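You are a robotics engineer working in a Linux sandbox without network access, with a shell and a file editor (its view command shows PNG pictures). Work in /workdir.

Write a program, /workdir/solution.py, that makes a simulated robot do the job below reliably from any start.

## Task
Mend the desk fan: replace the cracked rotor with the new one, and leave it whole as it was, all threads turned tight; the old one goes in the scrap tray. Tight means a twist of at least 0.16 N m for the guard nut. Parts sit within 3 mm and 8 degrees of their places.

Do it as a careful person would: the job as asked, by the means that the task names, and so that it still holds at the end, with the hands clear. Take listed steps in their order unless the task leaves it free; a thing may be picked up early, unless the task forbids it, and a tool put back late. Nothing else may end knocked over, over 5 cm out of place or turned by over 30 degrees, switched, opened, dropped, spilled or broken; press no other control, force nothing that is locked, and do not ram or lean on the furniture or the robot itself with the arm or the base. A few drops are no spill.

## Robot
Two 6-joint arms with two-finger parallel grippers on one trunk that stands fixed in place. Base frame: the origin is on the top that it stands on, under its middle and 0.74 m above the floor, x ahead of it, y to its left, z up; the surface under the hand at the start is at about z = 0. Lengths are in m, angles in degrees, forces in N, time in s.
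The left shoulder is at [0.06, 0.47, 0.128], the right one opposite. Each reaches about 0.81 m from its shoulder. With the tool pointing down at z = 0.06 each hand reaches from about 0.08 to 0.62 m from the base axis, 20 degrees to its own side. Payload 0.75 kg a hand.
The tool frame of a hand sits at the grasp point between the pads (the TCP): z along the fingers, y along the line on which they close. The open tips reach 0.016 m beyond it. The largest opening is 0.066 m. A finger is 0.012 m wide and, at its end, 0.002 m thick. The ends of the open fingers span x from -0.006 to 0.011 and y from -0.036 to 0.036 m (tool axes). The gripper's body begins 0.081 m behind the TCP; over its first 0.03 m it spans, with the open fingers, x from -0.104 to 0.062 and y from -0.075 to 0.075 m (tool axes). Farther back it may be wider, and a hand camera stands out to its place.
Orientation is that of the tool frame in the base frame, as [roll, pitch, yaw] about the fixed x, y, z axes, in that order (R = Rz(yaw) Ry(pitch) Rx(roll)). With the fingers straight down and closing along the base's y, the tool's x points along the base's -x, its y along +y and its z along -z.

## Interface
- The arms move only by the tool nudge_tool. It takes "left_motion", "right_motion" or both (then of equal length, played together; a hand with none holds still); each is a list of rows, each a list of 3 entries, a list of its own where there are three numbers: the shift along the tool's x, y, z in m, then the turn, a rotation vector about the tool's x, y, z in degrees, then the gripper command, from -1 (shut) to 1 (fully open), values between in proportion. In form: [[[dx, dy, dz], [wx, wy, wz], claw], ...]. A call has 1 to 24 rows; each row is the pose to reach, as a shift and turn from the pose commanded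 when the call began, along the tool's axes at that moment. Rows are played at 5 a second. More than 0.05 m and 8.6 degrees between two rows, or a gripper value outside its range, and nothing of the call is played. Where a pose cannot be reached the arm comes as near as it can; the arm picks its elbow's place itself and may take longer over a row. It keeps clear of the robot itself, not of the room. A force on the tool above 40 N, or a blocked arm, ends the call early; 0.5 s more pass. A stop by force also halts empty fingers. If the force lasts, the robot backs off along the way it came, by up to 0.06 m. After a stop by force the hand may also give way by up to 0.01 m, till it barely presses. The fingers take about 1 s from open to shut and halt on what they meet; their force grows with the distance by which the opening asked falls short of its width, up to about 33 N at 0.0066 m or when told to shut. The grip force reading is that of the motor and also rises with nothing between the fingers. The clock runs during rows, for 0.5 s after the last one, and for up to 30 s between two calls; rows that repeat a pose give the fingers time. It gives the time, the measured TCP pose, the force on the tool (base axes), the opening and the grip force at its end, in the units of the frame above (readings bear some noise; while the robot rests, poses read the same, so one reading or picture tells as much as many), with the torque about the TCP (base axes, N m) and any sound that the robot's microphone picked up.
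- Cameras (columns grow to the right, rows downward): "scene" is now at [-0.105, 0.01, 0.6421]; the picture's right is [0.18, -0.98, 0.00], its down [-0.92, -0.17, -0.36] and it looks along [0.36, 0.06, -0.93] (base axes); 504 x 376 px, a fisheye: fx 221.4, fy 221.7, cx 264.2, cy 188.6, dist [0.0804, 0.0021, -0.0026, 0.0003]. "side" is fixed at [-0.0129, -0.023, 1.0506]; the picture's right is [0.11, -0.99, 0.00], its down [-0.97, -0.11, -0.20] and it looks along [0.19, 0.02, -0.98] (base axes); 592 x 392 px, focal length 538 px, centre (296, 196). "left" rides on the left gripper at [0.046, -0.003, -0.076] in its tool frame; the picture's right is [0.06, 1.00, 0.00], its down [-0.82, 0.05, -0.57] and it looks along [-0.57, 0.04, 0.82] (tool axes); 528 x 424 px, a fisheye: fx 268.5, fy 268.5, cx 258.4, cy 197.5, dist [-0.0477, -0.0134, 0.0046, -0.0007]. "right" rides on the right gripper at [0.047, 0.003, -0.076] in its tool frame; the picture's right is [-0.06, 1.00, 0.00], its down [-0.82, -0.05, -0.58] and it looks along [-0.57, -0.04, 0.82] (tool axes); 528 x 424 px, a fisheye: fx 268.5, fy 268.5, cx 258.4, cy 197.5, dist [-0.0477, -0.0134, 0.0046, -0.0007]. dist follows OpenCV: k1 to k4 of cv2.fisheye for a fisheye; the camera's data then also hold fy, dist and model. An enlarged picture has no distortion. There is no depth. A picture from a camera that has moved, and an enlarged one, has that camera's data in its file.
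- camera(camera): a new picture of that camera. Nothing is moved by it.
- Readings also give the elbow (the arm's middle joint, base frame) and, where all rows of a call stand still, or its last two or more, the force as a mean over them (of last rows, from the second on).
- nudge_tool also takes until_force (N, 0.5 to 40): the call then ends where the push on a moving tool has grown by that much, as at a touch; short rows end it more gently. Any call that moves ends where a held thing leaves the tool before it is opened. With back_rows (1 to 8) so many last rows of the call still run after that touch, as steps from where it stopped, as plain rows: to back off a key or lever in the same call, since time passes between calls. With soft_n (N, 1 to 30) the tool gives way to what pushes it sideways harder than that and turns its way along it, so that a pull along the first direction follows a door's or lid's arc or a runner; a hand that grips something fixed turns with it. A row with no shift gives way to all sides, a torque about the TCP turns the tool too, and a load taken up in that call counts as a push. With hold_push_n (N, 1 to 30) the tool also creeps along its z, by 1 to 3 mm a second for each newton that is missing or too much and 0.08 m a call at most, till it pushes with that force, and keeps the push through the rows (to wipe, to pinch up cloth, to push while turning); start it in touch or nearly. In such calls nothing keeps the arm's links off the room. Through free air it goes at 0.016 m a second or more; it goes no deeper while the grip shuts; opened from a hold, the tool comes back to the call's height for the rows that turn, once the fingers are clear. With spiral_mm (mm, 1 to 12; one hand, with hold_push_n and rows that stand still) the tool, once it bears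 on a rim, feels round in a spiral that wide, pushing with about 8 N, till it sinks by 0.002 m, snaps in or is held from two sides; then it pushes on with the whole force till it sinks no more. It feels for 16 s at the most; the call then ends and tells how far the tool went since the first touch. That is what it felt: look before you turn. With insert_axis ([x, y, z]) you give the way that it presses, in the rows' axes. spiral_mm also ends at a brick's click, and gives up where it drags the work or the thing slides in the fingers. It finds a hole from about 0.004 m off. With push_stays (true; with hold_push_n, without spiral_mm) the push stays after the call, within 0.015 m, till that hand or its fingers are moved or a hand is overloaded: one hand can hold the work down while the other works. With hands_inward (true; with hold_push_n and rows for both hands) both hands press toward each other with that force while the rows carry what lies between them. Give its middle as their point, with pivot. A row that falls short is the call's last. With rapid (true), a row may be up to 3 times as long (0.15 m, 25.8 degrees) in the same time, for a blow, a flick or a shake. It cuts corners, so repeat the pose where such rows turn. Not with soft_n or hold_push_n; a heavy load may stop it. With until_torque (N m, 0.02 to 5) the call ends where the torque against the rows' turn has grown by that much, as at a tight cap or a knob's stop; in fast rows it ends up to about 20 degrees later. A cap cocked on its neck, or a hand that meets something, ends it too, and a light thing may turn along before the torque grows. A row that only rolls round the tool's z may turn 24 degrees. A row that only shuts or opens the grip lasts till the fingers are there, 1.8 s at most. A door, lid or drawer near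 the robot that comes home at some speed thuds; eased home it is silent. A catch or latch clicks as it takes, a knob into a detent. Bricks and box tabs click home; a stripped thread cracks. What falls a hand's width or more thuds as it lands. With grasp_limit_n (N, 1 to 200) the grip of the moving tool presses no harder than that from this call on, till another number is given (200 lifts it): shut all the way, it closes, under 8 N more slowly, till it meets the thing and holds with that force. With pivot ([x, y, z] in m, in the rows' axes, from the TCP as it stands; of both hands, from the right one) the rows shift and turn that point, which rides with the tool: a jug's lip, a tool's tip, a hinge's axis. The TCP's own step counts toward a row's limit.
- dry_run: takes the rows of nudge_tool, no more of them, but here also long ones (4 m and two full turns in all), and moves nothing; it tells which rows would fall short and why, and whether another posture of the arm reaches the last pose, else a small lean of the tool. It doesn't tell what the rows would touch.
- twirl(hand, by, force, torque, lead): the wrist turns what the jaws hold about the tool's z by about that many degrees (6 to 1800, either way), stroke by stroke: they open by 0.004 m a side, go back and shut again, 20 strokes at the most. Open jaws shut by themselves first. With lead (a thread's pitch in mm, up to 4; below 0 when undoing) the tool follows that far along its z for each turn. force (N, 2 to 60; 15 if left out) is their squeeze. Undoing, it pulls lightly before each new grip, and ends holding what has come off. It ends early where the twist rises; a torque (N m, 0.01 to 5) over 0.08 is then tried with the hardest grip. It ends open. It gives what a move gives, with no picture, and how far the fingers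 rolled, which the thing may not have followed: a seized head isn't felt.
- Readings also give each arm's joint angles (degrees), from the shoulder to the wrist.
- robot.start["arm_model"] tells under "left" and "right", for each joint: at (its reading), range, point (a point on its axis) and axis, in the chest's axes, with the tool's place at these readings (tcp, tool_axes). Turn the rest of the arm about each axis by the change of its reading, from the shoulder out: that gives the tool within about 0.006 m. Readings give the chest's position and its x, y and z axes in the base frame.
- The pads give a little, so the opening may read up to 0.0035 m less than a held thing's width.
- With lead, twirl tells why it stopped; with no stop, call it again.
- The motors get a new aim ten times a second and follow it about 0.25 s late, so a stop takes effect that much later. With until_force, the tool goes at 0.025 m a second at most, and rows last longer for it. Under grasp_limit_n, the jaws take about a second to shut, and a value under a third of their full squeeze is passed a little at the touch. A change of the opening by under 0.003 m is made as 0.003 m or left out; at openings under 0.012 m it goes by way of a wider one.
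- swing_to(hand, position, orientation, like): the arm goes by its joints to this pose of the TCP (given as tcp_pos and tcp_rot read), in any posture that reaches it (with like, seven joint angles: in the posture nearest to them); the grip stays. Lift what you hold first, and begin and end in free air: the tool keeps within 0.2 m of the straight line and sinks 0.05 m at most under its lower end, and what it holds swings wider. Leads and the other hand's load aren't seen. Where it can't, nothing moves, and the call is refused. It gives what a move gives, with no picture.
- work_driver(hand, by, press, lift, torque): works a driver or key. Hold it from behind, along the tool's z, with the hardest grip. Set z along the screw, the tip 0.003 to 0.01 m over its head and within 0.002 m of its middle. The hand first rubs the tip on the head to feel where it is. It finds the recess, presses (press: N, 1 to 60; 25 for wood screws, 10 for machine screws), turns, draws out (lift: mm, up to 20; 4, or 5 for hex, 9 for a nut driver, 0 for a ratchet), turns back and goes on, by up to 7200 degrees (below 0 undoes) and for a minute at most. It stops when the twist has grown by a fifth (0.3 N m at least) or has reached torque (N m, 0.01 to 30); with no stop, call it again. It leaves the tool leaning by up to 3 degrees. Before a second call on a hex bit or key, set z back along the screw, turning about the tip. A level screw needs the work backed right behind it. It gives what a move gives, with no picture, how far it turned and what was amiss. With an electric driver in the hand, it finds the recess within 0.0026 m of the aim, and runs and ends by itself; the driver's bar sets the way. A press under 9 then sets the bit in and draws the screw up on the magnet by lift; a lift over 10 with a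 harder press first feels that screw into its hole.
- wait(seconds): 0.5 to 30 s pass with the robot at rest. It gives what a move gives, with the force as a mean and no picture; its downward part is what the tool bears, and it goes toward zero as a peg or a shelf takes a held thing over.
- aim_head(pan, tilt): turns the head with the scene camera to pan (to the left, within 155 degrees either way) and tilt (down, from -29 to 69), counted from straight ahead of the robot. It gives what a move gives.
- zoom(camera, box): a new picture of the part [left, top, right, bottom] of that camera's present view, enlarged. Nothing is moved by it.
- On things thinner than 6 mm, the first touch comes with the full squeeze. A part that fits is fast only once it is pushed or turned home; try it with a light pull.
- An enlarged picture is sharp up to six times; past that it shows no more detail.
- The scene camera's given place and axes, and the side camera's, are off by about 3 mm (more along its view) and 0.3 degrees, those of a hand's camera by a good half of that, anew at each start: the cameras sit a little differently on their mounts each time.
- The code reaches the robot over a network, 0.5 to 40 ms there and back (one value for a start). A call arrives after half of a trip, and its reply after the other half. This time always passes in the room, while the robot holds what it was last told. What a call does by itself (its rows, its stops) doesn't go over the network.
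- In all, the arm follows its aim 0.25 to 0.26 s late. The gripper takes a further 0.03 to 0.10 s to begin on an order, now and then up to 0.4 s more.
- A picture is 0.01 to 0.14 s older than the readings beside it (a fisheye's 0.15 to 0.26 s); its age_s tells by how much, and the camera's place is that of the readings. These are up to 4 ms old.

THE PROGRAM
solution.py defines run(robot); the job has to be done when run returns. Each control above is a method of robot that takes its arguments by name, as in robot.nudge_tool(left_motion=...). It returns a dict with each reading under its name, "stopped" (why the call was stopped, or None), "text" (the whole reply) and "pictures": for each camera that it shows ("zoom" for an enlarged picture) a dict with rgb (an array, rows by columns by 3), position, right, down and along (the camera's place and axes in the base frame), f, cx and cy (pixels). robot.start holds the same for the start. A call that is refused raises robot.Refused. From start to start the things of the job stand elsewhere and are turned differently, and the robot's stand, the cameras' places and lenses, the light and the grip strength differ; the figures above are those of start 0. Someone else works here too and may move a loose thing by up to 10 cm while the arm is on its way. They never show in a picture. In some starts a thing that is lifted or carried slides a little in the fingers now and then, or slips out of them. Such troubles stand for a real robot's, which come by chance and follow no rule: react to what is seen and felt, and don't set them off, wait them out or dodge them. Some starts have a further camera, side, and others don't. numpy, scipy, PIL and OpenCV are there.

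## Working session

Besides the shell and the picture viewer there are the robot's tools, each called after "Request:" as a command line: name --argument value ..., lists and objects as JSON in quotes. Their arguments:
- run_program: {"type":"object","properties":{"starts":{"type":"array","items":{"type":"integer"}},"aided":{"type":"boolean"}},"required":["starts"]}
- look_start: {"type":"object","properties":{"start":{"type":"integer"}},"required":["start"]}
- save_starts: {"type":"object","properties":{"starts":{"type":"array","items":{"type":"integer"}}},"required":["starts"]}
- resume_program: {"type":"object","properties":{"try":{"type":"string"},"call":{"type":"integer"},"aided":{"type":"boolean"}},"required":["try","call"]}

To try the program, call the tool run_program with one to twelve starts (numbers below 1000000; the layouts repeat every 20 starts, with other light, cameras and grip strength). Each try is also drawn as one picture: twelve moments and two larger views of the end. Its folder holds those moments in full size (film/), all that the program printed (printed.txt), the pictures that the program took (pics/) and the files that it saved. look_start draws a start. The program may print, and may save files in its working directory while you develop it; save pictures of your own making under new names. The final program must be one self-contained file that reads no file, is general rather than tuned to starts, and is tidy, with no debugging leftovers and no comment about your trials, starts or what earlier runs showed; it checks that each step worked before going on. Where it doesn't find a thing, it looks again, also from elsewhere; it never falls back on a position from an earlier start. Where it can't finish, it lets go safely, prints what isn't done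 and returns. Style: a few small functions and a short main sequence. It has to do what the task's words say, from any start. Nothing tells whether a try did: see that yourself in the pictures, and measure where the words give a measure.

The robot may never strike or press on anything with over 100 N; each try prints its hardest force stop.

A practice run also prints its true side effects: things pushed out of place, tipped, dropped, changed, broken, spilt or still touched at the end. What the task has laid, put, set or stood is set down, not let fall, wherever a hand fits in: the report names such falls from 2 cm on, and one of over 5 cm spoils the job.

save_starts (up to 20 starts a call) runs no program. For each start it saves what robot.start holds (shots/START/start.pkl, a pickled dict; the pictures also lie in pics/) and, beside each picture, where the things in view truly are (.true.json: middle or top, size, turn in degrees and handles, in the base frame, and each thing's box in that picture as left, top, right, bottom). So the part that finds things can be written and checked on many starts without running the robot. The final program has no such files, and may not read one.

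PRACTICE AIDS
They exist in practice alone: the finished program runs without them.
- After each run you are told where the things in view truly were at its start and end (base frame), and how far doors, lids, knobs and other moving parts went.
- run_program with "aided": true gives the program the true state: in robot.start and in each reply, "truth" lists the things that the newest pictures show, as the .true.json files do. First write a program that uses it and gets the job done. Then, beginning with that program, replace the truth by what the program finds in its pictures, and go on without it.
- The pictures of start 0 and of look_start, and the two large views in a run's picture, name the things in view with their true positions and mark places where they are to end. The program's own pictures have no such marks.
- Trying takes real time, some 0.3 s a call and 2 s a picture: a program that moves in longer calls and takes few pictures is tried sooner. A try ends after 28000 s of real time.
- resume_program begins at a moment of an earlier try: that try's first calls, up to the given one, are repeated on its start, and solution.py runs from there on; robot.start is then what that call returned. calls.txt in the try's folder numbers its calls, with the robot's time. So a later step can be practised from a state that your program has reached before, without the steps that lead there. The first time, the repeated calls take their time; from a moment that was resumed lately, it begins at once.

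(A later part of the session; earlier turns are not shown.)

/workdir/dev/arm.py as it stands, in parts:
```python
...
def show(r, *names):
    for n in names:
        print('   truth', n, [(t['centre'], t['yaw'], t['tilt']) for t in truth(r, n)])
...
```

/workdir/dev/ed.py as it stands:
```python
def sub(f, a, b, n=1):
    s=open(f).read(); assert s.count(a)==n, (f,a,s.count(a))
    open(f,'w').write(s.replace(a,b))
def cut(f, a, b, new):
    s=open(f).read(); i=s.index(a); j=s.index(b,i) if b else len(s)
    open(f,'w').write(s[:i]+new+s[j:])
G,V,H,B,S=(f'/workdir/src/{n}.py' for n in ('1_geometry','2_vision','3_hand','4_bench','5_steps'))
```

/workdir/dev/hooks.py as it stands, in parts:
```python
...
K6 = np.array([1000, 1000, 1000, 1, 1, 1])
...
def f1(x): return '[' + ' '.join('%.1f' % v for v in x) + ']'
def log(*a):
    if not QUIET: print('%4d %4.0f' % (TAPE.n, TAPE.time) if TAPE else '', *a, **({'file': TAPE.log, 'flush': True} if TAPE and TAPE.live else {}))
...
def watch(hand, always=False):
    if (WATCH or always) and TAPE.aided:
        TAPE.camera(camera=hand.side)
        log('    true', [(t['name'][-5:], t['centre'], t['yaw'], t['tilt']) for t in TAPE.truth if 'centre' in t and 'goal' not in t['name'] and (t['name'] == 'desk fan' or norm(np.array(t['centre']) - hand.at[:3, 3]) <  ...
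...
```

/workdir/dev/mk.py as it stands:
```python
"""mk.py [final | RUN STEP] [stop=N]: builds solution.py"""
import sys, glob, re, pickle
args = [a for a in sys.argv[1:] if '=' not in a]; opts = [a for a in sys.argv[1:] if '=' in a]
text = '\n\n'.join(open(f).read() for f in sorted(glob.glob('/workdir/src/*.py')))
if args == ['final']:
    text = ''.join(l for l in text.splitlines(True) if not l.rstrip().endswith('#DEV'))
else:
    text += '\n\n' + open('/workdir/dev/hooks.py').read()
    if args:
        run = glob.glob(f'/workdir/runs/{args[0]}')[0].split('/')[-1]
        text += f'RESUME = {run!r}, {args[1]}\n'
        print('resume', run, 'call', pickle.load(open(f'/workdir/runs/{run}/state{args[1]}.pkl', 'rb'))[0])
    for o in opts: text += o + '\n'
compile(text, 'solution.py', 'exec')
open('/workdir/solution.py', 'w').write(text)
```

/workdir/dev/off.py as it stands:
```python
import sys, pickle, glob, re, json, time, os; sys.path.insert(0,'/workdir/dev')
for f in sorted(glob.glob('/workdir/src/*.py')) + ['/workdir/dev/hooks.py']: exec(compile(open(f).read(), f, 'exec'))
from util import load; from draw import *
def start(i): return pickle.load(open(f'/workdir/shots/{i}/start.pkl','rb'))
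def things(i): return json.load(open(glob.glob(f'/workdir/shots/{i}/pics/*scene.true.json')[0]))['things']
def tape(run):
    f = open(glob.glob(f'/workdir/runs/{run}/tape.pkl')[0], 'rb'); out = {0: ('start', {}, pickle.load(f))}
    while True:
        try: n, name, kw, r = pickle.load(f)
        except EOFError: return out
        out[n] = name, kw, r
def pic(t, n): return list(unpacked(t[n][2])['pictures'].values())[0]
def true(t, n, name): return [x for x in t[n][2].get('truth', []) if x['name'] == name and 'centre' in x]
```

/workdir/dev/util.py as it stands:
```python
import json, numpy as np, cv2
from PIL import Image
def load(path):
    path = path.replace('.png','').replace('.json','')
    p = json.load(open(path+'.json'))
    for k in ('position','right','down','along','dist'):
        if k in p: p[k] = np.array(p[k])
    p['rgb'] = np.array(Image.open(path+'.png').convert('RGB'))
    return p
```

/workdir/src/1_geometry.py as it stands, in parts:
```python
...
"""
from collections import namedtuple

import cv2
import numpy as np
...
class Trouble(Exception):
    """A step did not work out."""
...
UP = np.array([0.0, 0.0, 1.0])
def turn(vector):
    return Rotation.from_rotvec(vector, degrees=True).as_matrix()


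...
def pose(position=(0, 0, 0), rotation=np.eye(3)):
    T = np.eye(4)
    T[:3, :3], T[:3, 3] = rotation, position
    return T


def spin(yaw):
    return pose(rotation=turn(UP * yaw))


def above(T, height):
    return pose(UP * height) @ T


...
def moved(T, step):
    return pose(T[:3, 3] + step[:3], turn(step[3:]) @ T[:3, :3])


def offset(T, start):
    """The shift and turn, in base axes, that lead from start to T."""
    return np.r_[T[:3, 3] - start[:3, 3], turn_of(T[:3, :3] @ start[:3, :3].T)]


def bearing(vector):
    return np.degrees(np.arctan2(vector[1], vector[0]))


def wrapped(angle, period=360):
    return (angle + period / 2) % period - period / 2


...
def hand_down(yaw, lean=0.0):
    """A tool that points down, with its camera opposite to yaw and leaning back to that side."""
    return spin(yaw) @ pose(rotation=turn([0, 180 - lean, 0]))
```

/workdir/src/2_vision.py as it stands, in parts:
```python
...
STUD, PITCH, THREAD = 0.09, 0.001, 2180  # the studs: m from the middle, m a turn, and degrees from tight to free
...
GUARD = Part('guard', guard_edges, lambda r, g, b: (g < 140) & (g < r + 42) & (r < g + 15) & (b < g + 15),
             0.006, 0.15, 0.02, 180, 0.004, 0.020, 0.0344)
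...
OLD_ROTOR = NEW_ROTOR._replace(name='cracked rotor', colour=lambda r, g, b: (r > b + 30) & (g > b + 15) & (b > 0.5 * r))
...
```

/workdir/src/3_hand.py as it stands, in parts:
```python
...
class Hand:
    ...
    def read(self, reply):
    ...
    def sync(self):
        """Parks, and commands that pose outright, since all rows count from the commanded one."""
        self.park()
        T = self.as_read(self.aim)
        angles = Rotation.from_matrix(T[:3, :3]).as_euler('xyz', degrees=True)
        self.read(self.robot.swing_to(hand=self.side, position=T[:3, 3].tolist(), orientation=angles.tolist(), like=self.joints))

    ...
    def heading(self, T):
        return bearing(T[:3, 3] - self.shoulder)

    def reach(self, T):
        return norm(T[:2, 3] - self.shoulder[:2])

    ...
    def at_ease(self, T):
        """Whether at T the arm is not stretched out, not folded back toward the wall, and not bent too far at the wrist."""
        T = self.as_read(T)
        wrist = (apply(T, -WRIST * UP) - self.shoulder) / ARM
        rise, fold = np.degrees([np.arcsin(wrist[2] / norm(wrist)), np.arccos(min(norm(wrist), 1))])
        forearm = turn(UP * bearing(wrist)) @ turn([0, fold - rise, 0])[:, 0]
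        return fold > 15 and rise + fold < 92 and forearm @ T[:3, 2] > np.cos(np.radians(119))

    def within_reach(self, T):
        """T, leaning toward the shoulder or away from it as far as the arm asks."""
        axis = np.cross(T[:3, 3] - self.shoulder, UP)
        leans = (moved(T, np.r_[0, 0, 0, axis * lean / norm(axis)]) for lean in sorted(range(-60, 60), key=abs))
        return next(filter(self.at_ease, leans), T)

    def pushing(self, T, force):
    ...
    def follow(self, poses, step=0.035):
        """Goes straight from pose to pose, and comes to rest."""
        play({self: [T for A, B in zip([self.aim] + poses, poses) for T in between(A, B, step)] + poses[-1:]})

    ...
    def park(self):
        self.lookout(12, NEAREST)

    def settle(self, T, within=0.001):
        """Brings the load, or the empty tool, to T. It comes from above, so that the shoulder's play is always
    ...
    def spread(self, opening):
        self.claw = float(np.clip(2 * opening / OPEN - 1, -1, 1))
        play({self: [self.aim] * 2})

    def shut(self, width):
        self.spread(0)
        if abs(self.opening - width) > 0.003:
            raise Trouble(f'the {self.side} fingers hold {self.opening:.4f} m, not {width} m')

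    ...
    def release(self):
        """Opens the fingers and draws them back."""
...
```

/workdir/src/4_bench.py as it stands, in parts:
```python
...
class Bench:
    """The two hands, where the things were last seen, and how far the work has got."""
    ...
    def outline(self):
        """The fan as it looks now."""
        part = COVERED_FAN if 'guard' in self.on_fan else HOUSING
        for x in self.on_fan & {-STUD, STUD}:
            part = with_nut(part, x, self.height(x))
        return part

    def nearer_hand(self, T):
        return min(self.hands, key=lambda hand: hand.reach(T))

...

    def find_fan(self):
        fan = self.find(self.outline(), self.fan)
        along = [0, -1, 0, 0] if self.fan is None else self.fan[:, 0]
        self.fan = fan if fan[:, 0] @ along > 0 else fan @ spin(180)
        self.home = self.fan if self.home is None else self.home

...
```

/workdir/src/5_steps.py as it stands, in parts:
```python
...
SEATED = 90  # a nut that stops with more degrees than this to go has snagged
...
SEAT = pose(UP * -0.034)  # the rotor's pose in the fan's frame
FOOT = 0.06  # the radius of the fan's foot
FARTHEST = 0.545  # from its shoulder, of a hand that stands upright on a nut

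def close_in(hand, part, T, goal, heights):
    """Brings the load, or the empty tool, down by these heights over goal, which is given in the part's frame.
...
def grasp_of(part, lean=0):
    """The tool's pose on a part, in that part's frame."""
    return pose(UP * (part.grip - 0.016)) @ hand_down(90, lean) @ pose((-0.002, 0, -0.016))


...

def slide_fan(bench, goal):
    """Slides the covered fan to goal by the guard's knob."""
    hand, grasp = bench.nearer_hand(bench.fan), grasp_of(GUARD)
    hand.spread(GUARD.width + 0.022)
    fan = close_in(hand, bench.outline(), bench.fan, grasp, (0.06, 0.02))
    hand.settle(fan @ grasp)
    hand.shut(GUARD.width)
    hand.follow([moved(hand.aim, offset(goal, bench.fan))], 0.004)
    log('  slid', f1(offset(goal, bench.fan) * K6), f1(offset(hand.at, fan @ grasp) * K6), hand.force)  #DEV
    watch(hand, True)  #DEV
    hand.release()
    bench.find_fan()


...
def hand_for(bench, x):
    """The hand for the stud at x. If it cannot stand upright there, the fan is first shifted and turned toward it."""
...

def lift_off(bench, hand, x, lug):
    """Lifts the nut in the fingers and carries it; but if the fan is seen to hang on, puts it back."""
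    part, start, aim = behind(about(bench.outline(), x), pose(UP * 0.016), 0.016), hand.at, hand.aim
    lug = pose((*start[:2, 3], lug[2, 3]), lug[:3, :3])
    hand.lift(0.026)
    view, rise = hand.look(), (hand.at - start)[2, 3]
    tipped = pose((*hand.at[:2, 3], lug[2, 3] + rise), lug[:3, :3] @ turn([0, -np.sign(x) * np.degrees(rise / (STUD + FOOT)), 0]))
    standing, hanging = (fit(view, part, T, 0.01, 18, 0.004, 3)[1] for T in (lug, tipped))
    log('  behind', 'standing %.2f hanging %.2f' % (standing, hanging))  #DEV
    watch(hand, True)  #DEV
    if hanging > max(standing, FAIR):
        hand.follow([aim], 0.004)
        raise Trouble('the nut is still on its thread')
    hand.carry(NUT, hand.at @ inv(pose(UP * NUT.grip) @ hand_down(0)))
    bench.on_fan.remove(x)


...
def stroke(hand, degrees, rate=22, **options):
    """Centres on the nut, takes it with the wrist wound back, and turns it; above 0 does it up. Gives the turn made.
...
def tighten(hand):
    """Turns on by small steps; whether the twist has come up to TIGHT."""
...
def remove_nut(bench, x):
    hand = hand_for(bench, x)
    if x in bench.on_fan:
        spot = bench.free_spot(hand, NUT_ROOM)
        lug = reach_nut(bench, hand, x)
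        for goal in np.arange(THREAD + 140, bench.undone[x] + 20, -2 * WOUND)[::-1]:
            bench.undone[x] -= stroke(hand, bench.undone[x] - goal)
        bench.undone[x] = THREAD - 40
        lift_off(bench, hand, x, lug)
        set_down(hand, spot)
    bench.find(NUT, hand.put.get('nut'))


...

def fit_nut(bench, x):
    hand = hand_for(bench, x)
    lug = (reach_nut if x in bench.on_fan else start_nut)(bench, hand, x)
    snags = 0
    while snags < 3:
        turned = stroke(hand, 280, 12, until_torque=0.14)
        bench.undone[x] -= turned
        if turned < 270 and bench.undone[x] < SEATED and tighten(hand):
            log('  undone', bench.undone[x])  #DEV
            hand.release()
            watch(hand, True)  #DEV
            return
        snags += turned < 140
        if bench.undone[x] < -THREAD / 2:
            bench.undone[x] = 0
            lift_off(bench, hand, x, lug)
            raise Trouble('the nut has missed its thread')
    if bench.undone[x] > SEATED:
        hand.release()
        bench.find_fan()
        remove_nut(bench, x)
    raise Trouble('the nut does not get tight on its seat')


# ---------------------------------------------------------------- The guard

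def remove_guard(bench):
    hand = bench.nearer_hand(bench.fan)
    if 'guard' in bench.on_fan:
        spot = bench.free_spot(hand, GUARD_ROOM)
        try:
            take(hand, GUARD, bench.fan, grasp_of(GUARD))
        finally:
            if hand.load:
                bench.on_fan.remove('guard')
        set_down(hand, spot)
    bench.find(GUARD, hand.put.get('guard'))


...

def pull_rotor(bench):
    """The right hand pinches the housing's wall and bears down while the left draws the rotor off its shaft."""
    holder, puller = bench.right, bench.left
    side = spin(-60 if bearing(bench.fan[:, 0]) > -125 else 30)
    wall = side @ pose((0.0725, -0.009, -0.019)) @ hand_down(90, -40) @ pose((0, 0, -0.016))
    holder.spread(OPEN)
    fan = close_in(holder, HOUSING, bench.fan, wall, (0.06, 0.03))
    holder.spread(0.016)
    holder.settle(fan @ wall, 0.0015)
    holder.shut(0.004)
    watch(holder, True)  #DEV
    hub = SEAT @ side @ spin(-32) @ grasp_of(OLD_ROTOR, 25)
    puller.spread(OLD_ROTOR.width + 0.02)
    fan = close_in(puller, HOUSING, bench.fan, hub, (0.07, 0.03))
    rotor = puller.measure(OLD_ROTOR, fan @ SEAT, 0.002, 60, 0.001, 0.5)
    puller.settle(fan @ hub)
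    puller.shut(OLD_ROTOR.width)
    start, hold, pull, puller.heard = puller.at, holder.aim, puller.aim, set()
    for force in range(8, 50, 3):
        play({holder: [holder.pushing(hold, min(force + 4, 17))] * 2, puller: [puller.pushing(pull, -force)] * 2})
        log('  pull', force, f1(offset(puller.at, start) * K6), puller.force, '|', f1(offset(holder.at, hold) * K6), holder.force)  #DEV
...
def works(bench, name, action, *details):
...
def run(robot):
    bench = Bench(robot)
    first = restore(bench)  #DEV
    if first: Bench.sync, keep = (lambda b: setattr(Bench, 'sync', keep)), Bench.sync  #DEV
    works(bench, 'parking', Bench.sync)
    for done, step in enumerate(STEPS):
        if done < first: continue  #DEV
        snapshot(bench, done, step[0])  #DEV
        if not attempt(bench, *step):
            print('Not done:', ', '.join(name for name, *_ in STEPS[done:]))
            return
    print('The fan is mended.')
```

```bash
cd /workdir && cat > /tmp/a.py <<'EOF'
exec(open('/workdir/dev/off.py').read())
QUIET=True
class R: start=start(0)
b=Bench(R); L,Rr=b.hands
def lean(h,T):
    P=h.within_reach(T); return norm(offset(P,T)[3:]) if h.at_ease(P) else 99
for x,y in ((.17,-.1),(.17,0),(.17,.08),(.28,-.1),(.28,.08),(.38,-.1),(.38,0),(.38,.08),(.34,.08)):
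    print(x,y)
    out=[]
    for br in range(-200,-85,15):
        fan=pose((x,y,.099))@spin(br)
        wall = pose((0.0725, -0.009, -0.019)) @ hand_down(90, -40) @ pose((0, 0, -0.016))
        hub = SEAT @ spin(-32) @ grasp_of(OLD_ROTOR, 25)
        out.append('%d: %.0f/%.0f'%(br,lean(Rr,above(fan@wall,.01)),lean(L,above(fan@hub,.03))))
    print('   ',' | '.join(out))
for i in range(20):
    f=[t for t in things(i) if t['name']=='desk fan'][0]; print(i,f['centre'][:2],f['yaw'],end='; ')
EOF
python3 /tmp/a.py; sed -n 1,60p dev/both.py
```

```text
0.17 -0.1
    -200: 0/0 | -185: 0/0 | -170: 0/0 | -155: 0/0 | -140: 0/0 | -125: 0/0 | -110: 0/0 | -95: 0/0
0.17 0
    -200: 0/0 | -185: 0/0 | -170: 0/0 | -155: 0/0 | -140: 0/0 | -125: 0/0 | -110: 0/0 | -95: 0/0
0.17 0.08
    -200: 0/0 | -185: 0/0 | -170: 0/0 | -155: 0/0 | -140: 0/0 | -125: 0/0 | -110: 0/0 | -95: 0/0
0.28 -0.1
    -200: 0/11 | -185: 0/4 | -170: 0/0 | -155: 0/0 | -140: 0/0 | -125: 0/0 | -110: 0/0 | -95: 0/0
0.28 0.08
    -200: 0/0 | -185: 0/0 | -170: 0/0 | -155: 0/0 | -140: 0/0 | -125: 0/0 | -110: 0/0 | -95: 4/0
0.38 -0.1
    -200: 0/28 | -185: 0/21 | -170: 0/14 | -155: 0/8 | -140: 0/5 | -125: 0/3 | -110: 0/3 | -95: 0/5
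0.38 0
    -200: 0/5 | -185: 0/0 | -170: 0/0 | -155: 0/0 | -140: 0/0 | -125: 0/0 | -110: 0/0 | -95: 7/0
0.38 0.08
    -200: 0/0 | -185: 0/0 | -170: 0/0 | -155: 0/0 | -140: 0/0 | -125: 0/0 | -110: 13/0 | -95: 27/0
0.34 0.08
    -200: 0/0 | -185: 0/0 | -170: 0/0 | -155: 0/0 | -140: 0/0 | -125: 0/0 | -110: 3/0 | -95: 18/0
0 [0.182, -0.021] -96.0; 1 [0.292, 0.001] -127.0; 2 [0.278, -0.084] -112.0; 3 [0.201, -0.033] -74.0; 4 [0.343, -0.041] -76.0; 5 [0.368, -0.021] -95.0; 6 [0.274, -0.044] -140.0; 7 [0.301, -0.021] -90.0; 8 [0.206, 0.027] -97.0; 9 [0.308, -0.007] -62.0; 10 [0.324, 0.072] -89.0; 11 [0.236, -0.013] -46.0; 12 [0.282, -0.047] -74.0; 13 [0.315, -0.054] -105.0; 14 [0.367, 0.022] -110.0; 15 [0.303, -0.092] -102.0; 16 [0.345, 0.054] -59.0; 17 [0.318, -0.048] -87.0; 18 [0.28, -0.03] -104.0; 19 [0.203, -0.065] -51.0; def both(L, R, TL, TR, n=3):
    rows = {}
    for h, T in ((L, TL), (R, TR)):
        x = offset(T, h.aim)
        S = [inv(h.aim) @ moved(h.aim, x * min(1, i / n)) for i in range(1, n + 1)]
        rows[h.side + '_motion'] = [[s[:3, 3].tolist(), Rotation.from_matrix(s[:3, :3]).as_rotvec(degrees=True).tolist(), h.claw] for s in S]
    r = L.robot.nudge_tool(**rows)
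    L.take(r); R.take(r); L.aim, R.aim = TL, TR
    if r['stopped'] or 'reach' in r['text']: print('STOP', r['stopped'], [l for l in r['text'].split('\n') if 'reach' in l])
    return r
K6 = np.array([1000, 1000, 1000, 1, 1, 1])
```

```bash
cd /workdir && cat > /tmp/a.py <<'EOF'
exec(open('/workdir/dev/off.py').read())
def P(r,s): return pose(r[s+'_tcp_pos'], Rotation.from_euler('xyz', r[s+'_tcp_rot'], degrees=True).as_matrix())
def trace(run,s,show):
    t=tape(run); C=P(t[0][2],s)
    for n in sorted(t)[1:]:
        name,kw,r=t[n]
        if name=='swing_to' and kw['hand']==s: C=pose(kw['position'], Rotation.from_euler('xyz', kw['orientation'], degrees=True).as_matrix())
        if name=='nudge_tool' and s+'_motion' in kw:
            d,w,c=kw[s+'_motion'][-1]; C=C@pose(d,turn(w))
            if r['stopped']: C=P(r,s)
            if show(n): print(n,len(kw[s+'_motion']),f1(P(r,s)[:3,3]*1000),'at-aim',f1(offset(P(r,s),C)*K6),r[s+'_force'],(r['stopped'] or '')[:20])
trace('048_start17','right',lambda n: 495<n<520 or 615<n<660)
EOF
python3 /tmp/a.py
```

```text
496 2 [424.7 -89.6 123.2] at-aim [-1.5 -0.0 -4.6 -0.3 0.4 -0.0] [-5.1, -2.8, 3.9] 
497 24 [424.8 -89.2 121.4] at-aim [-1.4 0.4 -5.6 -0.5 0.6 0.8] [-3.5, -2.2, 1.2] 
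498 2 [424.9 -89.2 121.2] at-aim [-1.3 0.4 -5.8 -0.5 0.7 0.2] [-1.7, -1.3, 1.9] 
499 2 [425.0 -90.3 123.2] at-aim [-0.9 -0.4 -26.9 -2.3 2.4 0.1] [7.4, 8.9, -1.4] 
500 13 [425.4 -90.6 125.9] at-aim [-0.5 -0.7 -24.2 -2.1 2.1 -0.7] [11.9, 14.3, 1.6] 
502 8 [426.0 -90.8 122.7] at-aim [-1.6 0.3 -3.3 -0.3 0.2 0.2] [1.5, 3.0, 5.8] 
503 2 [424.9 -91.8 118.6] at-aim [-2.7 -0.7 -7.4 -0.8 0.8 0.2] [-13.7, -13.9, -0.6] 
504 24 [425.1 -91.3 118.1] at-aim [0.0 0.0 0.0 0.0 0.0 0.0] [-2.9, -1.3, -0.6] stopped in row 19 (r
505 1 [425.1 -91.3 118.1] at-aim [0.0 0.0 0.0 -0.1 0.0 2.0] [-7.8, -9.7, -1.8] 
506 1 [425.0 -91.4 118.1] at-aim [-0.1 -0.1 0.0 -0.1 0.1 2.6] [-1.6, -2.4, 0.3] 
507 2 [425.1 -91.4 118.2] at-aim [-1.4 0.2 -3.2 -0.1 0.4 0.3] [-12.8, -11.9, -7.0] 
508 2 [426.1 -92.1 119.2] at-aim [-0.4 -0.5 -2.2 -0.2 0.1 1.1] [-9.8, -9.0, -5.6] 
509 2 [426.1 -91.3 121.1] at-aim [-0.4 0.2 -7.3 -0.7 0.7 1.0] [8.5, 8.5, 1.4] 
510 2 [426.1 -91.4 121.4] at-aim [-0.4 0.2 -12.1 -1.1 1.1 1.0] [2.7, 4.1, -4.4] 
511 2 [426.4 -91.1 124.7] at-aim [-0.1 0.5 -13.6 -1.1 1.0 0.9] [12.7, 13.0, 0.8] 
512 5 [425.8 -92.0 159.9] at-aim [-0.1 0.4 -13.4 -1.0 1.0 0.8] [-1.2, -1.6, -7.7] 
514 24 [361.5 -410.2 327.6] at-aim [8.1 -2.6 -2.4 0.8 0.8 1.0] [13.1, 3.1, 10.6] 
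515 2 [360.6 -410.7 327.1] at-aim [7.2 -3.1 -2.9 0.8 0.9 1.0] [12.7, 3.4, 9.0] 
621 2 [357.3 -412.4 331.0] at-aim [3.9 -4.8 1.0 1.0 -0.0 1.0] [2.6, 0.2, 3.8] 
622 24 [346.3 -34.0 185.7] at-aim [-2.5 -2.6 6.7 0.5 -0.5 0.9] [-12.7, -20.3, -9.2] 
624 8 [347.6 -25.5 149.6] at-aim [-1.7 -1.8 8.0 0.6 -0.4 0.9] [-11.2, -17.6, -4.9] 
625 8 [348.2 -23.8 145.3] at-aim [-1.3 -1.5 10.0 0.9 -0.7 1.0] [-0.8, -2.7, 2.7] 
626 8 [346.9 -23.9 143.0] at-aim [-2.3 -1.8 7.7 0.6 -0.3 1.2] [-2.1, -3.6, 1.8] 
627 8 [347.5 -23.5 141.9] at-aim [-2.3 -1.7 6.6 0.5 -0.3 1.0] [-13.2, -21.1, -6.6] 
628 8 [348.4 -23.3 145.0] at-aim [-1.6 -1.5 9.7 0.8 -0.6 1.0] [-4.2, -7.6, -0.4] 
629 8 [347.6 -23.6 142.9] at-aim [-2.0 -1.6 7.6 0.6 -0.4 1.0] [-10.0, -15.4, -3.9] 
631 8 [347.4 -22.7 127.3] at-aim [-2.2 -0.2 11.5 1.0 -0.6 1.0] [1.6, 3.1, 4.9] 
632 8 [347.7 -23.8 124.7] at-aim [-2.1 -0.3 8.9 0.9 -0.4 0.9] [-8.5, -12.8, -2.3] 
633 8 [348.0 -24.7 123.3] at-aim [-1.8 -0.9 7.5 0.5 -0.3 0.9] [-10.9, -15.6, -3.6] 
634 8 [348.1 -24.3 125.2] at-aim [-1.5 -0.9 9.4 0.7 -0.4 1.1] [-4.6, -5.2, 0.5] 
635 8 [348.1 -24.6 126.3] at-aim [-1.2 -1.4 10.5 0.8 -0.6 0.9] [0.1, 0.2, 3.9] 
636 8 [348.0 -24.3 126.5] at-aim [-1.1 -1.4 10.7 0.9 -0.8 1.0] [1.9, 3.7, 5.7] 
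637 3 [347.4 -25.7 125.5] at-aim [-0.6 -1.4 -5.0 -0.3 0.2 0.7] [11.1, 16.3, 3.4] 
638 2 [346.8 -27.0 126.1] at-aim [-1.2 -2.6 -11.4 -1.4 0.7 0.8] [1.6, 0.9, -5.6] 
639 2 [347.0 -26.3 128.6] at-aim [-0.9 -1.8 -15.4 -1.7 0.9 0.8] [1.1, 0.5, -7.8] 
640 2 [346.9 -26.7 132.7] at-aim [-0.9 -2.1 -15.2 -1.8 0.9 0.7] [1.3, -0.7, -7.3] 
641 5 [345.7 -27.5 169.7] at-aim [-1.3 -1.5 -13.1 -1.4 1.0 0.9] [-0.2, -0.3, -7.5] 
643 24 [360.9 -411.7 326.7] at-aim [7.5 -4.1 -3.3 0.9 0.8 0.9] [12.1, 3.1, 9.5] 
648 2 [357.5 -406.7 322.7] at-aim [4.1 0.9 -7.3 -0.5 1.3 -0.1] [8.7, 1.0, 5.9] 
649 24 [349.0 -32.8 172.9] at-aim [0.2 -1.4 -6.1 -0.8 0.4 0.1] [-12.8, -22.1, -9.0] 
651 8 [348.6 -25.7 135.8] at-aim [0.9 -1.4 -6.2 -0.7 0.3 -0.1] [-7.3, -11.8, -1.5] 
652 8 [347.2 -24.4 138.9] at-aim [0.2 -1.1 -4.6 -0.6 0.3 -0.0] [-2.6, -5.8, 1.8] 
654 8 [347.0 -24.0 118.5] at-aim [-0.4 -1.0 -5.0 -0.6 0.3 -0.1] [-5.8, -8.8, -0.7] 
655 2 [346.9 -23.8 118.4] at-aim [-0.5 -0.8 -5.1 -0.6 0.3 -0.0] [-3.5, -5.4, 2.2] 
656 10 [335.1 -48.6 118.8] at-aim [16.1 -6.6 -4.7 -0.6 -0.7 -1.5] [17.4, 14.2, 10.9] 
658 3 [335.2 -48.9 118.6] at-aim [-0.1 -1.4 -5.2 -0.6 0.3 -0.2] [2.9, 0.6, 4.9] 
659 2 [335.2 -49.0 118.4] at-aim [-0.1 -1.5 -5.4 -0.6 0.2 -0.1] [1.3, 1.9, 3.1] 
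```

```bash
cd /workdir && cat > /tmp/e1.py <<'EOF'
exec(open('dev/ed.py').read())
cut(S, "def slide_fan(bench, goal):", "def lift_off(", '''# ---------------------------------------------------------------- The fan's place

def slide_fan(bench, step):
    """Shifts and turns the covered fan by the guard's knob."""
    hand, grasp = bench.nearer_hand(bench.fan), grasp_of(GUARD)
    hand.spread(GUARD.width + 0.022)
    hand.settle(close_in(hand, bench.outline(), bench.fan, grasp, (0.06, 0.02)) @ grasp)
    hand.shut(GUARD.width)
    end = moved(hand.at, step)
    for _ in range(2):
        hand.follow([moved(hand.aim, offset(end, hand.at) * [1, 1, 0, 0, 0, 1])], 0.004)
        log('  slid', f1(step * K6), f1(offset(hand.at, end) * K6), hand.force)  #DEV
        watch(hand, True)  #DEV
    hand.release()
    bench.find_fan()


def draw_near(bench):
    """Slides the fan as little as need be, if a hand could not stand upright on a stud or on the knob."""
    def beyond(fan):
        return max(bench.nearer_hand(fan).reach(fan), *(bench.hand_at(x).reach(fan @ pose((x, 0, 0))) for x in (-STUD, STUD))) - FARTHEST
    if beyond(bench.fan) > 0:
        steps = [np.array([0.007 * x, 0.007 * y, 0, 0, 0, 4 * a]) for x, y, a in product(range(-4, 5), repeat=3)]
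        slide_fan(bench, min(steps, key=lambda s: 5 * max(beyond(moved(bench.fan, s)), -0.015) + norm([*s[:2], s[5] / 600])))


def put_back(bench):
    """Slides the fan back toward where it stood, if the work has moved it much."""
    step = offset(bench.home, bench.fan)
    if norm(step[:2]) > 0.025 or abs(step[5]) > 15:
        slide_fan(bench, 0.7 * step)
    bench.park()


# ---------------------------------------------------------------- The nuts
# A lug's frame is the fan's, moved to the stud.

''')
sub(G, "from collections import namedtuple\n", "from collections import namedtuple\nfrom itertools import product\n")
sub(S, "FARTHEST = 0.545  # from its shoulder, of a hand that stands upright on a nut", "FARTHEST = 0.54  # from its shoulder, of a hand that stands upright over the fan")
sub(B, "    def nearer_hand(self, T):", "    def hand_at(self, x):\n        return self.right if x > 0 else self.left\n\n    def nearer_hand(self, T):")
sub(B, "    def find_fan(self):\n", "    def find_fan(self):\n        self.sync()\n")
sub(S, "    hand = hand_for(bench, x)\n    if x in bench.on_fan:\n", "    hand = bench.hand_at(x)\n    if x in bench.on_fan:\n        draw_near(bench)\n")
cut(S, "def fit_nut(bench, x):", "# ---------------------------------------------------------------- The guard", '''def fit_nut(bench, x):
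    draw_near(bench)
    hand = bench.hand_at(x)
    lug = (reach_nut if x in bench.on_fan else start_nut)(bench, hand, x)
    while (turned := stroke(hand, 280, 12, until_torque=0.14)) > 270:
        bench.undone[x] -= turned
        if bench.undone[x] < -THREAD / 2:
            bench.undone[x] = 0
            lift_off(bench, hand, x, lug)
            raise Trouble('the nut has missed its thread')
    bench.undone[x] -= turned
    tight = bench.undone[x] < SEATED and tighten(hand)
    log('  undone', bench.undone[x])  #DEV
    hand.release()
    watch(hand, True)  #DEV
    if bench.undone[x] > SEATED and turned < 140:
        bench.find_fan()
        remove_nut(bench, x)
    if not tight:
        raise Trouble('the nut does not get tight on its seat')


''')
sub(S, "def remove_guard(bench):\n    hand = bench.nearer_hand(bench.fan)\n    if 'guard' in bench.on_fan:\n", "def remove_guard(bench):\n    if 'guard' in bench.on_fan:\n        draw_near(bench)\n    hand = bench.nearer_hand(bench.fan)\n    if 'guard' in bench.on_fan:\n")
sub(S, '''def pull_rotor(bench):
    """The right hand pinches the housing's wall and bears down while the left draws the rotor off its shaft."""
    holder, puller = bench.right, bench.left
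    side = spin(-60 if bearing(bench.fan[:, 0]) > -125 else 30)
    wall = side @ pose((0.0725, -0.009, -0.019)) @ hand_down(90, -40) @ pose((0, 0, -0.016))
''', '''def pulling_grasps(bench):
    """The right hand's grasp on the housing's wall, clear of the lugs and the switch, and the left hand's on the hub."""
    wall, hub = pose((0.0725, -0.009, -0.019)) @ hand_down(90, -40) @ pose(-UP * 0.016), SEAT @ spin(-32) @ grasp_of(OLD_ROTOR, 25)
    pairs = [(spin(a) @ wall, spin(a) @ hub) for a in (-60, 30, -40, -120) if abs(wrapped(bearing(bench.fan[:, 0]) + a + 138)) < 48]
    return min(pairs, key=lambda pair: sum(hand.lean_for(above(bench.fan @ T, 0.02))**2 for hand, T in zip((bench.right, bench.left), pair)))


def pull_rotor(bench):
    """The right hand pinches the housing's wall and bears down while the left draws the rotor off its shaft."""
    holder, puller = bench.right, bench.left
    wall, hub = pulling_grasps(bench)
''')
sub(S, "    hub = SEAT @ side @ spin(-32) @ grasp_of(OLD_ROTOR, 25)\n", "")
sub(H, '''    def within_reach(self, T):
        """T, leaning toward the shoulder or away from it as far as the arm asks."""
        axis = np.cross(T[:3, 3] - self.shoulder, UP)
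        leans = (moved(T, np.r_[0, 0, 0, axis * lean / norm(axis)]) for lean in sorted(range(-60, 60), key=abs))
        return next(filter(self.at_ease, leans), T)
''', '''    def leaning(self, T, lean):
        return moved(T, np.r_[0, 0, 0, turn(UP * self.heading(T)) @ [0, -lean, 0]])

    def lean_for(self, T):
        """How far the arm asks the tool at T to lean toward the shoulder."""
        return next((lean for lean in sorted(range(-60, 60), key=abs) if self.at_ease(self.leaning(T, lean))), 0)

    def within_reach(self, T):
        return self.leaning(T, self.lean_for(T))
''')
sub(S, "    if first: Bench.sync, keep = (lambda b: setattr(Bench, 'sync', keep)), Bench.sync  #DEV\n    works(bench, 'parking', Bench.sync)\n", "")
EOF
python3 /tmp/e1.py; cat > /tmp/a.py <<'EOF'
exec(open('/workdir/dev/off.py').read())
QUIET=True
class R: start=start(0)
b=Bench(R); L,Rr=b.hands
T=pose((.4,0,.15))@hand_down(30)
axis = np.cross(T[:3, 3] - L.shoulder, UP); print(norm(moved(T, np.r_[0, 0, 0, axis * 10 / norm(axis)])-L.leaning(T,10)))
def slide_fan(bench, step): bench.step=step; bench.fan=moved(bench.fan,step)
C=[(*[t for t in things(i) if t['name']=='desk fan'][0]['centre'][:2],[t for t in things(i) if t['name']=='desk fan'][0]['yaw']) for i in range(20)]
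for x,y,a in C+[(x,y,a) for x,y in ((.38,-.1),(.38,0),(.38,.08),(.28,.08)) for a in (-40,-65,-90,-115,-140)]:
    b.fan=pose((x,y,.099))@spin(a); b.step=np.zeros(6); draw_near(b)
    w,h=pulling_grasps(b)
    print(x,y,a,'slide',f1(b.step[[0,1,5]]*[1000,1000,1]),'reach',f1([1000*Rr.reach(b.fan@pose((STUD,0,0))),1000*L.reach(b.fan@pose((-STUD,0,0))),1000*b.nearer_hand(b.fan).reach(b.fan)]),'side %.0f'%(bearing(w[:,3])),Rr.lean_for(above(b.fan@w,.01)),L.lean_for(above(b.fan@h,.01)))
EOF
python3 /tmp/a.py
```

```text
6.798699777552591e-17
0.182 -0.021 -96.0 slide [0.0 0.0 0.0] reach [376.7 422.6 465.2] side -59 0 0
0.292 0.001 -127.0 slide [0.0 0.0 0.0] reach [436.9 489.7 523.4] side 31 0 0
0.278 -0.084 -112.0 slide [0.0 0.0 0.0] reach [354.3 533.8 443.3] side -59 0 0
0.201 -0.033 -74.0 slide [0.0 0.0 0.0] reach [387.7 432.5 459.2] side -59 0 0
0.343 -0.041 -76.0 slide [0.0 0.0 0.0] reach [457.9 497.9 514.0] side -59 0 0
0.368 -0.021 -95.0 slide [-14.0 -14.0 0.0] reach [448.5 513.6 525.1] side -59 0 0
0.274 -0.044 -140.0 slide [0.0 0.0 0.0] reach [395.7 537.0 476.7] side 31 0 0
0.301 -0.021 -90.0 slide [0.0 0.0 0.0] reach [432.4 468.0 509.6] side -59 0 0
0.206 0.027 -97.0 slide [0.0 0.0 0.0] reach [429.4 387.1 466.6] side -59 0 0
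0.308 -0.007 -62.0 slide [0.0 0.0 0.0] reach [481.0 447.8 525.2] side -59 0 0
0.324 0.072 -89.0 slide [0.0 0.0 0.0] reach [524.3 404.9 477.8] side -59 0 0
0.236 -0.013 -46.0 slide [0.0 0.0 0.0] reach [459.1 433.5 489.7] side -59 0 0
0.282 -0.047 -74.0 slide [0.0 0.0 0.0] reach [417.3 473.7 477.7] side -59 0 0
0.315 -0.054 -105.0 slide [0.0 0.0 0.0] reach [402.5 518.3 488.0] side -59 0 0
0.367 0.022 -110.0 slide [-14.0 14.0 0.0] reach [496.4 476.6 523.8] side -59 0 0
0.303 -0.092 -102.0 slide [-7.0 7.0 8.0] reach [374.1 524.7 451.6] side -59 0 0
0.345 0.054 -59.0 slide [-7.0 -14.0 -12.0] reach [524.4 425.4 512.2] side -59 0 0
0.318 -0.048 -87.0 slide [0.0 0.0 0.0] reach [423.5 497.6 494.6] side -59 0 0
0.28 -0.03 -104.0 slide [0.0 0.0 0.0] reach [404.6 478.5 491.9] side -59 0 0
0.203 -0.065 -51.0 slide [0.0 0.0 0.0] reach [390.0 473.1 429.5] side -59 0 0
0.38 -0.1 -40 slide [-28.0 28.0 -16.0] reach [471.0 526.4 493.7] side -59 0 0
0.38 -0.1 -65 slide [-28.0 28.0 4.0] reach [463.3 525.8 493.7] side -59 0 0
0.38 -0.1 -90 slide [-28.0 28.0 16.0] reach [444.4 528.3 493.7] side -59 0 0
0.38 -0.1 -115 slide [-28.0 28.0 16.0] reach [415.7 547.0 493.7] side -59 0 0
0.38 -0.1 -140 slide [-28.0 28.0 16.0] reach [403.8 579.5 493.7] side 31 0 0
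0.38 0 -40 slide [-28.0 -28.0 0.0] reach [527.2 493.6 529.8] side -59 0 0
0.38 0 -65 slide [-28.0 -28.0 0.0] reach [488.8 488.0 529.8] side -59 0 0
0.38 0 -90 slide [-28.0 -28.0 0.0] reach [457.4 501.9 529.8] side -59 0 0
0.38 0 -115 slide [-28.0 -28.0 4.0] reach [442.3 526.1 529.8] side -59 0 0
0.38 0 -140 slide [-28.0 28.0 0.0] reach [493.4 527.3 529.9] side 31 0 0
0.38 0.08 -40 slide [-28.0 -28.0 -16.0] reach [563.4 420.1 510.1] side -59 0 0
0.38 0.08 -65 slide [-28.0 -28.0 -16.0] reach [530.4 431.0 510.1] side -59 0 0
0.38 0.08 -90 slide [-21.0 -21.0 -8.0] reach [525.0 448.2 508.5] side -59 0 0
0.38 0.08 -115 slide [-7.0 -21.0 0.0] reach [525.2 481.6 516.8] side -59 0 0
0.38 0.08 -140 slide [-14.0 -21.0 4.0] reach [525.2 509.0 512.6] side -39 0 0
0.28 0.08 -40 slide [-7.0 -28.0 -12.0] reach [524.9 381.4 469.3] side -59 0 0
0.28 0.08 -65 slide [0.0 0.0 0.0] reach [534.8 358.3 448.0] side -59 0 0
0.28 0.08 -90 slide [0.0 0.0 0.0] reach [509.9 372.2 448.0] side -59 0 0
0.28 0.08 -115 slide [0.0 0.0 0.0] reach [502.5 402.3 448.0] side -59 0 0
0.28 0.08 -140 slide [0.0 0.0 0.0] reach [514.8 440.4 448.0] side 31 0 0
```

```bash
cd /workdir && python3 dev/mk.py
```

```text
(no output)
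```

Request:
run_program --starts '[10,16,5,17,14,15]' --aided true

```text
start 10: the program ran to its end; ended at 686 s after 544 calls; force stops 0; side effects: none; picture: runs/050_start10/film.png
truly, at the start (base frame, m): desk fan middle [0.324, 0.072, 0.053], turned -89.0 degrees; fan guard middle [0.324, 0.072, 0.104], turned -89.0 degrees; new rotor middle [0.262, -0.215, 0.014], turned -103.0 degrees; guard nut middle [0.323, 0.162, 0.106], turned -89.0 degrees; guard nut middle [0.326, -0.018, 0.106], turned -89.0 degrees; cracked rotor middle [0.323, 0.07, 0.078], turned -89.0 degrees; scrap tray top [0.272, 0.305, 0.004], turned -85.0 degrees; scrap tray middle [0.272, 0.305, 0.015], turned -85.0 degrees; leaflet middle [0.554, 0.089, 0.133], turned -87.0 degrees
truly, at the end (base frame, m): desk fan middle [0.332, 0.069, 0.053], turned -83.0 degrees; fan guard middle [0.096, 0.186, 0.024], turned -170.0 degrees; new rotor middle [0.262, -0.215, 0.014], turned -103.0 degrees; guard nut middle [0.348, 0.494, 0.008], turned -33.0 degrees; guard nut middle [0.168, -0.088, 0.008], turned -93.0 degrees; cracked rotor middle [0.331, 0.067, 0.078], turned -83.0 degrees; scrap tray top [0.272, 0.305, 0.004], turned -85.0 degrees; scrap tray middle [0.272, 0.305, 0.015], turned -85.0 degrees; leaflet middle [0.554, 0.089, 0.133], turned -87.0 degrees
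Trouble in taking the guard off: the guard is not to be seen
Trouble in taking the guard off: the guard is not to be seen
Trouble in taking the guard off: the guard is not to be seen
Trouble in taking the guard off: the guard is not to be seen
Trouble in taking the guard off: the guard is not to be seen
Not done: taking the guard off, scrapping the cracked rotor, fitting the new rotor, fitting the guard, doing up the right nut, doing up the left nut, leaving the fan in its place

start 16: the program ran to its end; ended at 1161 s after 777 calls; force stops 0; side effects: none; picture: runs/050_start16/film.png
truly, at the start (base frame, m): desk fan middle [0.345, 0.054, 0.053], turned -59.0 degrees; fan guard middle [0.345, 0.054, 0.104], turned -59.0 degrees; new rotor middle [0.367, -0.19, 0.014], turned -82.0 degrees; guard nut middle [0.298, 0.131, 0.106], turned -59.0 degrees; guard nut middle [0.391, -0.023, 0.106], turned -59.0 degrees; cracked rotor middle [0.344, 0.052, 0.078], turned -59.0 degrees; scrap tray top [0.32, 0.318, 0.004], turned -80.0 degrees; scrap tray middle [0.32, 0.318, 0.015], turned -80.0 degrees; leaflet middle [0.614, 0.083, 0.133], turned -87.0 degrees
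truly, at the end (base frame, m): desk fan middle [0.348, 0.048, 0.053], turned -64.0 degrees; fan guard middle [0.349, 0.048, 0.104], turned -64.0 degrees; new rotor middle [0.348, 0.046, 0.078], turned -60.0 degrees; guard nut middle [0.308, 0.129, 0.107], turned 1.0 degrees; guard nut middle [0.388, -0.033, 0.106], turned -112.0 degrees; cracked rotor middle [0.32, 0.326, 0.018], turned -67.0 degrees; scrap tray top [0.323, 0.316, 0.004], turned -80.0 degrees; scrap tray middle [0.323, 0.316, 0.015], turned -80.0 degrees
Trouble in taking the right nut off: the nut is still on its thread
Trouble in doing up the left nut: the nut is not where it was
The fan is mended.

start 5: the program ran to its end; ended at 1164 s after 739 calls; force stops 0; side effects: none; picture: runs/050_start5/film.png
truly, at the start (base frame, m): desk fan middle [0.368, -0.021, 0.053], turned -95.0 degrees; fan guard middle [0.368, -0.021, 0.104], turned -95.0 degrees; new rotor middle [0.352, -0.235, 0.014], turned -92.0 degrees; guard nut middle [0.376, 0.069, 0.106], turned -95.0 degrees; guard nut middle [0.361, -0.111, 0.106], turned -95.0 degrees; cracked rotor middle [0.366, -0.022, 0.078], turned -95.0 degrees; scrap tray top [0.219, 0.24, 0.004], turned -83.0 degrees; scrap tray middle [0.219, 0.24, 0.015], turned -83.0 degrees; leaflet middle [0.606, -0.013, 0.133], turned -94.0 degrees
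truly, at the end (base frame, m): desk fan middle [0.353, -0.018, 0.053], turned -94.0 degrees; fan guard middle [0.354, -0.017, 0.104], turned -94.0 degrees; new rotor middle [0.352, -0.02, 0.078], turned -70.0 degrees; guard nut middle [0.36, 0.072, 0.107], turned 54.0 degrees; guard nut middle [0.346, -0.108, 0.107], turned 55.0 degrees; cracked rotor middle [0.219, 0.232, 0.018], turned -94.0 degrees; scrap tray top [0.219, 0.239, 0.004], turned -83.0 degrees; scrap tray middle [0.219, 0.239, 0.015], turned -83.0 degrees
The fan is mended.

start 17: the program ran to its end; ended at 1139 s after 780 calls; force stops 1, the hardest at 40 N; side effects: none; picture: runs/050_start17/film.png
truly, at the start (base frame, m): desk fan middle [0.318, -0.048, 0.053], turned -87.0 degrees; fan guard middle [0.318, -0.048, 0.104], turned -87.0 degrees; new rotor middle [0.217, -0.305, 0.014], turned 129.0 degrees; guard nut middle [0.314, 0.042, 0.106], turned -87.0 degrees; guard nut middle [0.322, -0.138, 0.106], turned -87.0 degrees; cracked rotor middle [0.317, -0.05, 0.078], turned -87.0 degrees; scrap tray top [0.162, 0.221, 0.004], turned -120.0 degrees; leaflet middle [0.563, -0.071, 0.133], turned -88.0 degrees; scrap tray middle [0.162, 0.221, 0.015], turned -120.0 degrees
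truly, at the end (base frame, m): desk fan middle [0.323, -0.025, 0.053], turned -84.0 degrees; fan guard middle [0.324, -0.024, 0.104], turned -84.0 degrees; new rotor middle [0.323, -0.022, 0.078], turned 137.0 degrees; guard nut middle [0.314, 0.065, 0.107], turned 51.0 degrees; guard nut middle [0.332, -0.114, 0.106], turned -63.0 degrees; cracked rotor middle [0.153, 0.206, 0.018], turned -111.0 degrees; scrap tray top [0.162, 0.22, 0.004], turned -120.0 degrees; scrap tray middle [0.162, 0.22, 0.015], turned -120.0 degrees
Trouble in doing up the right nut: stopped in row 13 (right hand): the force on the tool passed its limit at 40 N (the readings are from after the stop); the commanded pose is now the measured one
Trouble in doing up the left nut: the nut does not go on
The fan is mended.

start 14: the program ran to its end; ended at 1202 s after 792 calls; force stops 0; side effects: none; picture: runs/050_start14/film.png
truly, at the start (base frame, m): desk fan middle [0.367, 0.022, 0.053], turned -110.0 degrees; fan guard middle [0.367, 0.022, 0.104], turned -110.0 degrees; new rotor middle [0.346, -0.275, 0.014], turned -13.0 degrees; guard nut middle [0.398, 0.106, 0.106], turned -110.0 degrees; guard nut middle [0.337, -0.063, 0.106], turned -110.0 degrees; cracked rotor middle [0.365, 0.02, 0.078], turned -110.0 degrees; scrap tray top [0.347, 0.262, 0.004], turned -91.0 degrees; scrap tray middle [0.347, 0.262, 0.015], turned -91.0 degrees; leaflet middle [0.622, 0.042, 0.133], turned -90.0 degrees
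truly, at the end (base frame, m): desk fan middle [0.368, 0.036, 0.053], turned -112.0 degrees; fan guard middle [0.368, 0.036, 0.104], turned -113.0 degrees; new rotor middle [0.371, 0.035, 0.078], turned 14.0 degrees; guard nut middle [0.403, 0.119, 0.107], turned 24.0 degrees; guard nut middle [0.334, -0.047, 0.106], turned 10.0 degrees; cracked rotor middle [0.344, 0.257, 0.018], turned -31.0 degrees; scrap tray top [0.347, 0.262, 0.004], turned -91.0 degrees; scrap tray middle [0.347, 0.262, 0.015], turned -91.0 degrees
Trouble in fitting the guard: the guard stands on its studs
The fan is mended.

start 15: the program ran to its end; ended at 1044 s after 698 calls; force stops 0; side effects: none; picture: runs/050_start15/film.png
truly, at the start (base frame, m): desk fan middle [0.303, -0.092, 0.053], turned -102.0 degrees; fan guard middle [0.303, -0.092, 0.104], turned -102.0 degrees; new rotor middle [0.198, -0.312, 0.014], turned -120.0 degrees; guard nut middle [0.322, -0.004, 0.106], turned -102.0 degrees; guard nut middle [0.284, -0.18, 0.106], turned -102.0 degrees; cracked rotor middle [0.301, -0.094, 0.078], turned -102.0 degrees; scrap tray top [0.211, 0.193, 0.004], turned -122.0 degrees; leaflet middle [0.572, -0.091, 0.133], turned -82.0 degrees; scrap tray middle [0.211, 0.193, 0.015], turned -122.0 degrees
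truly, at the end (base frame, m): desk fan middle [0.309, -0.071, 0.053], turned -100.0 degrees; fan guard middle [0.308, -0.072, 0.104], turned -100.0 degrees; new rotor middle [0.307, -0.072, 0.078], turned -120.0 degrees; guard nut middle [0.325, 0.018, 0.107], turned 47.0 degrees; guard nut middle [0.293, -0.16, 0.107], turned 37.0 degrees; cracked rotor middle [0.212, 0.19, 0.018], turned -56.0 degrees; scrap tray top [0.211, 0.193, 0.004], turned -122.0 degrees; scrap tray middle [0.211, 0.193, 0.015], turned -122.0 degrees
The fan is mended.
```

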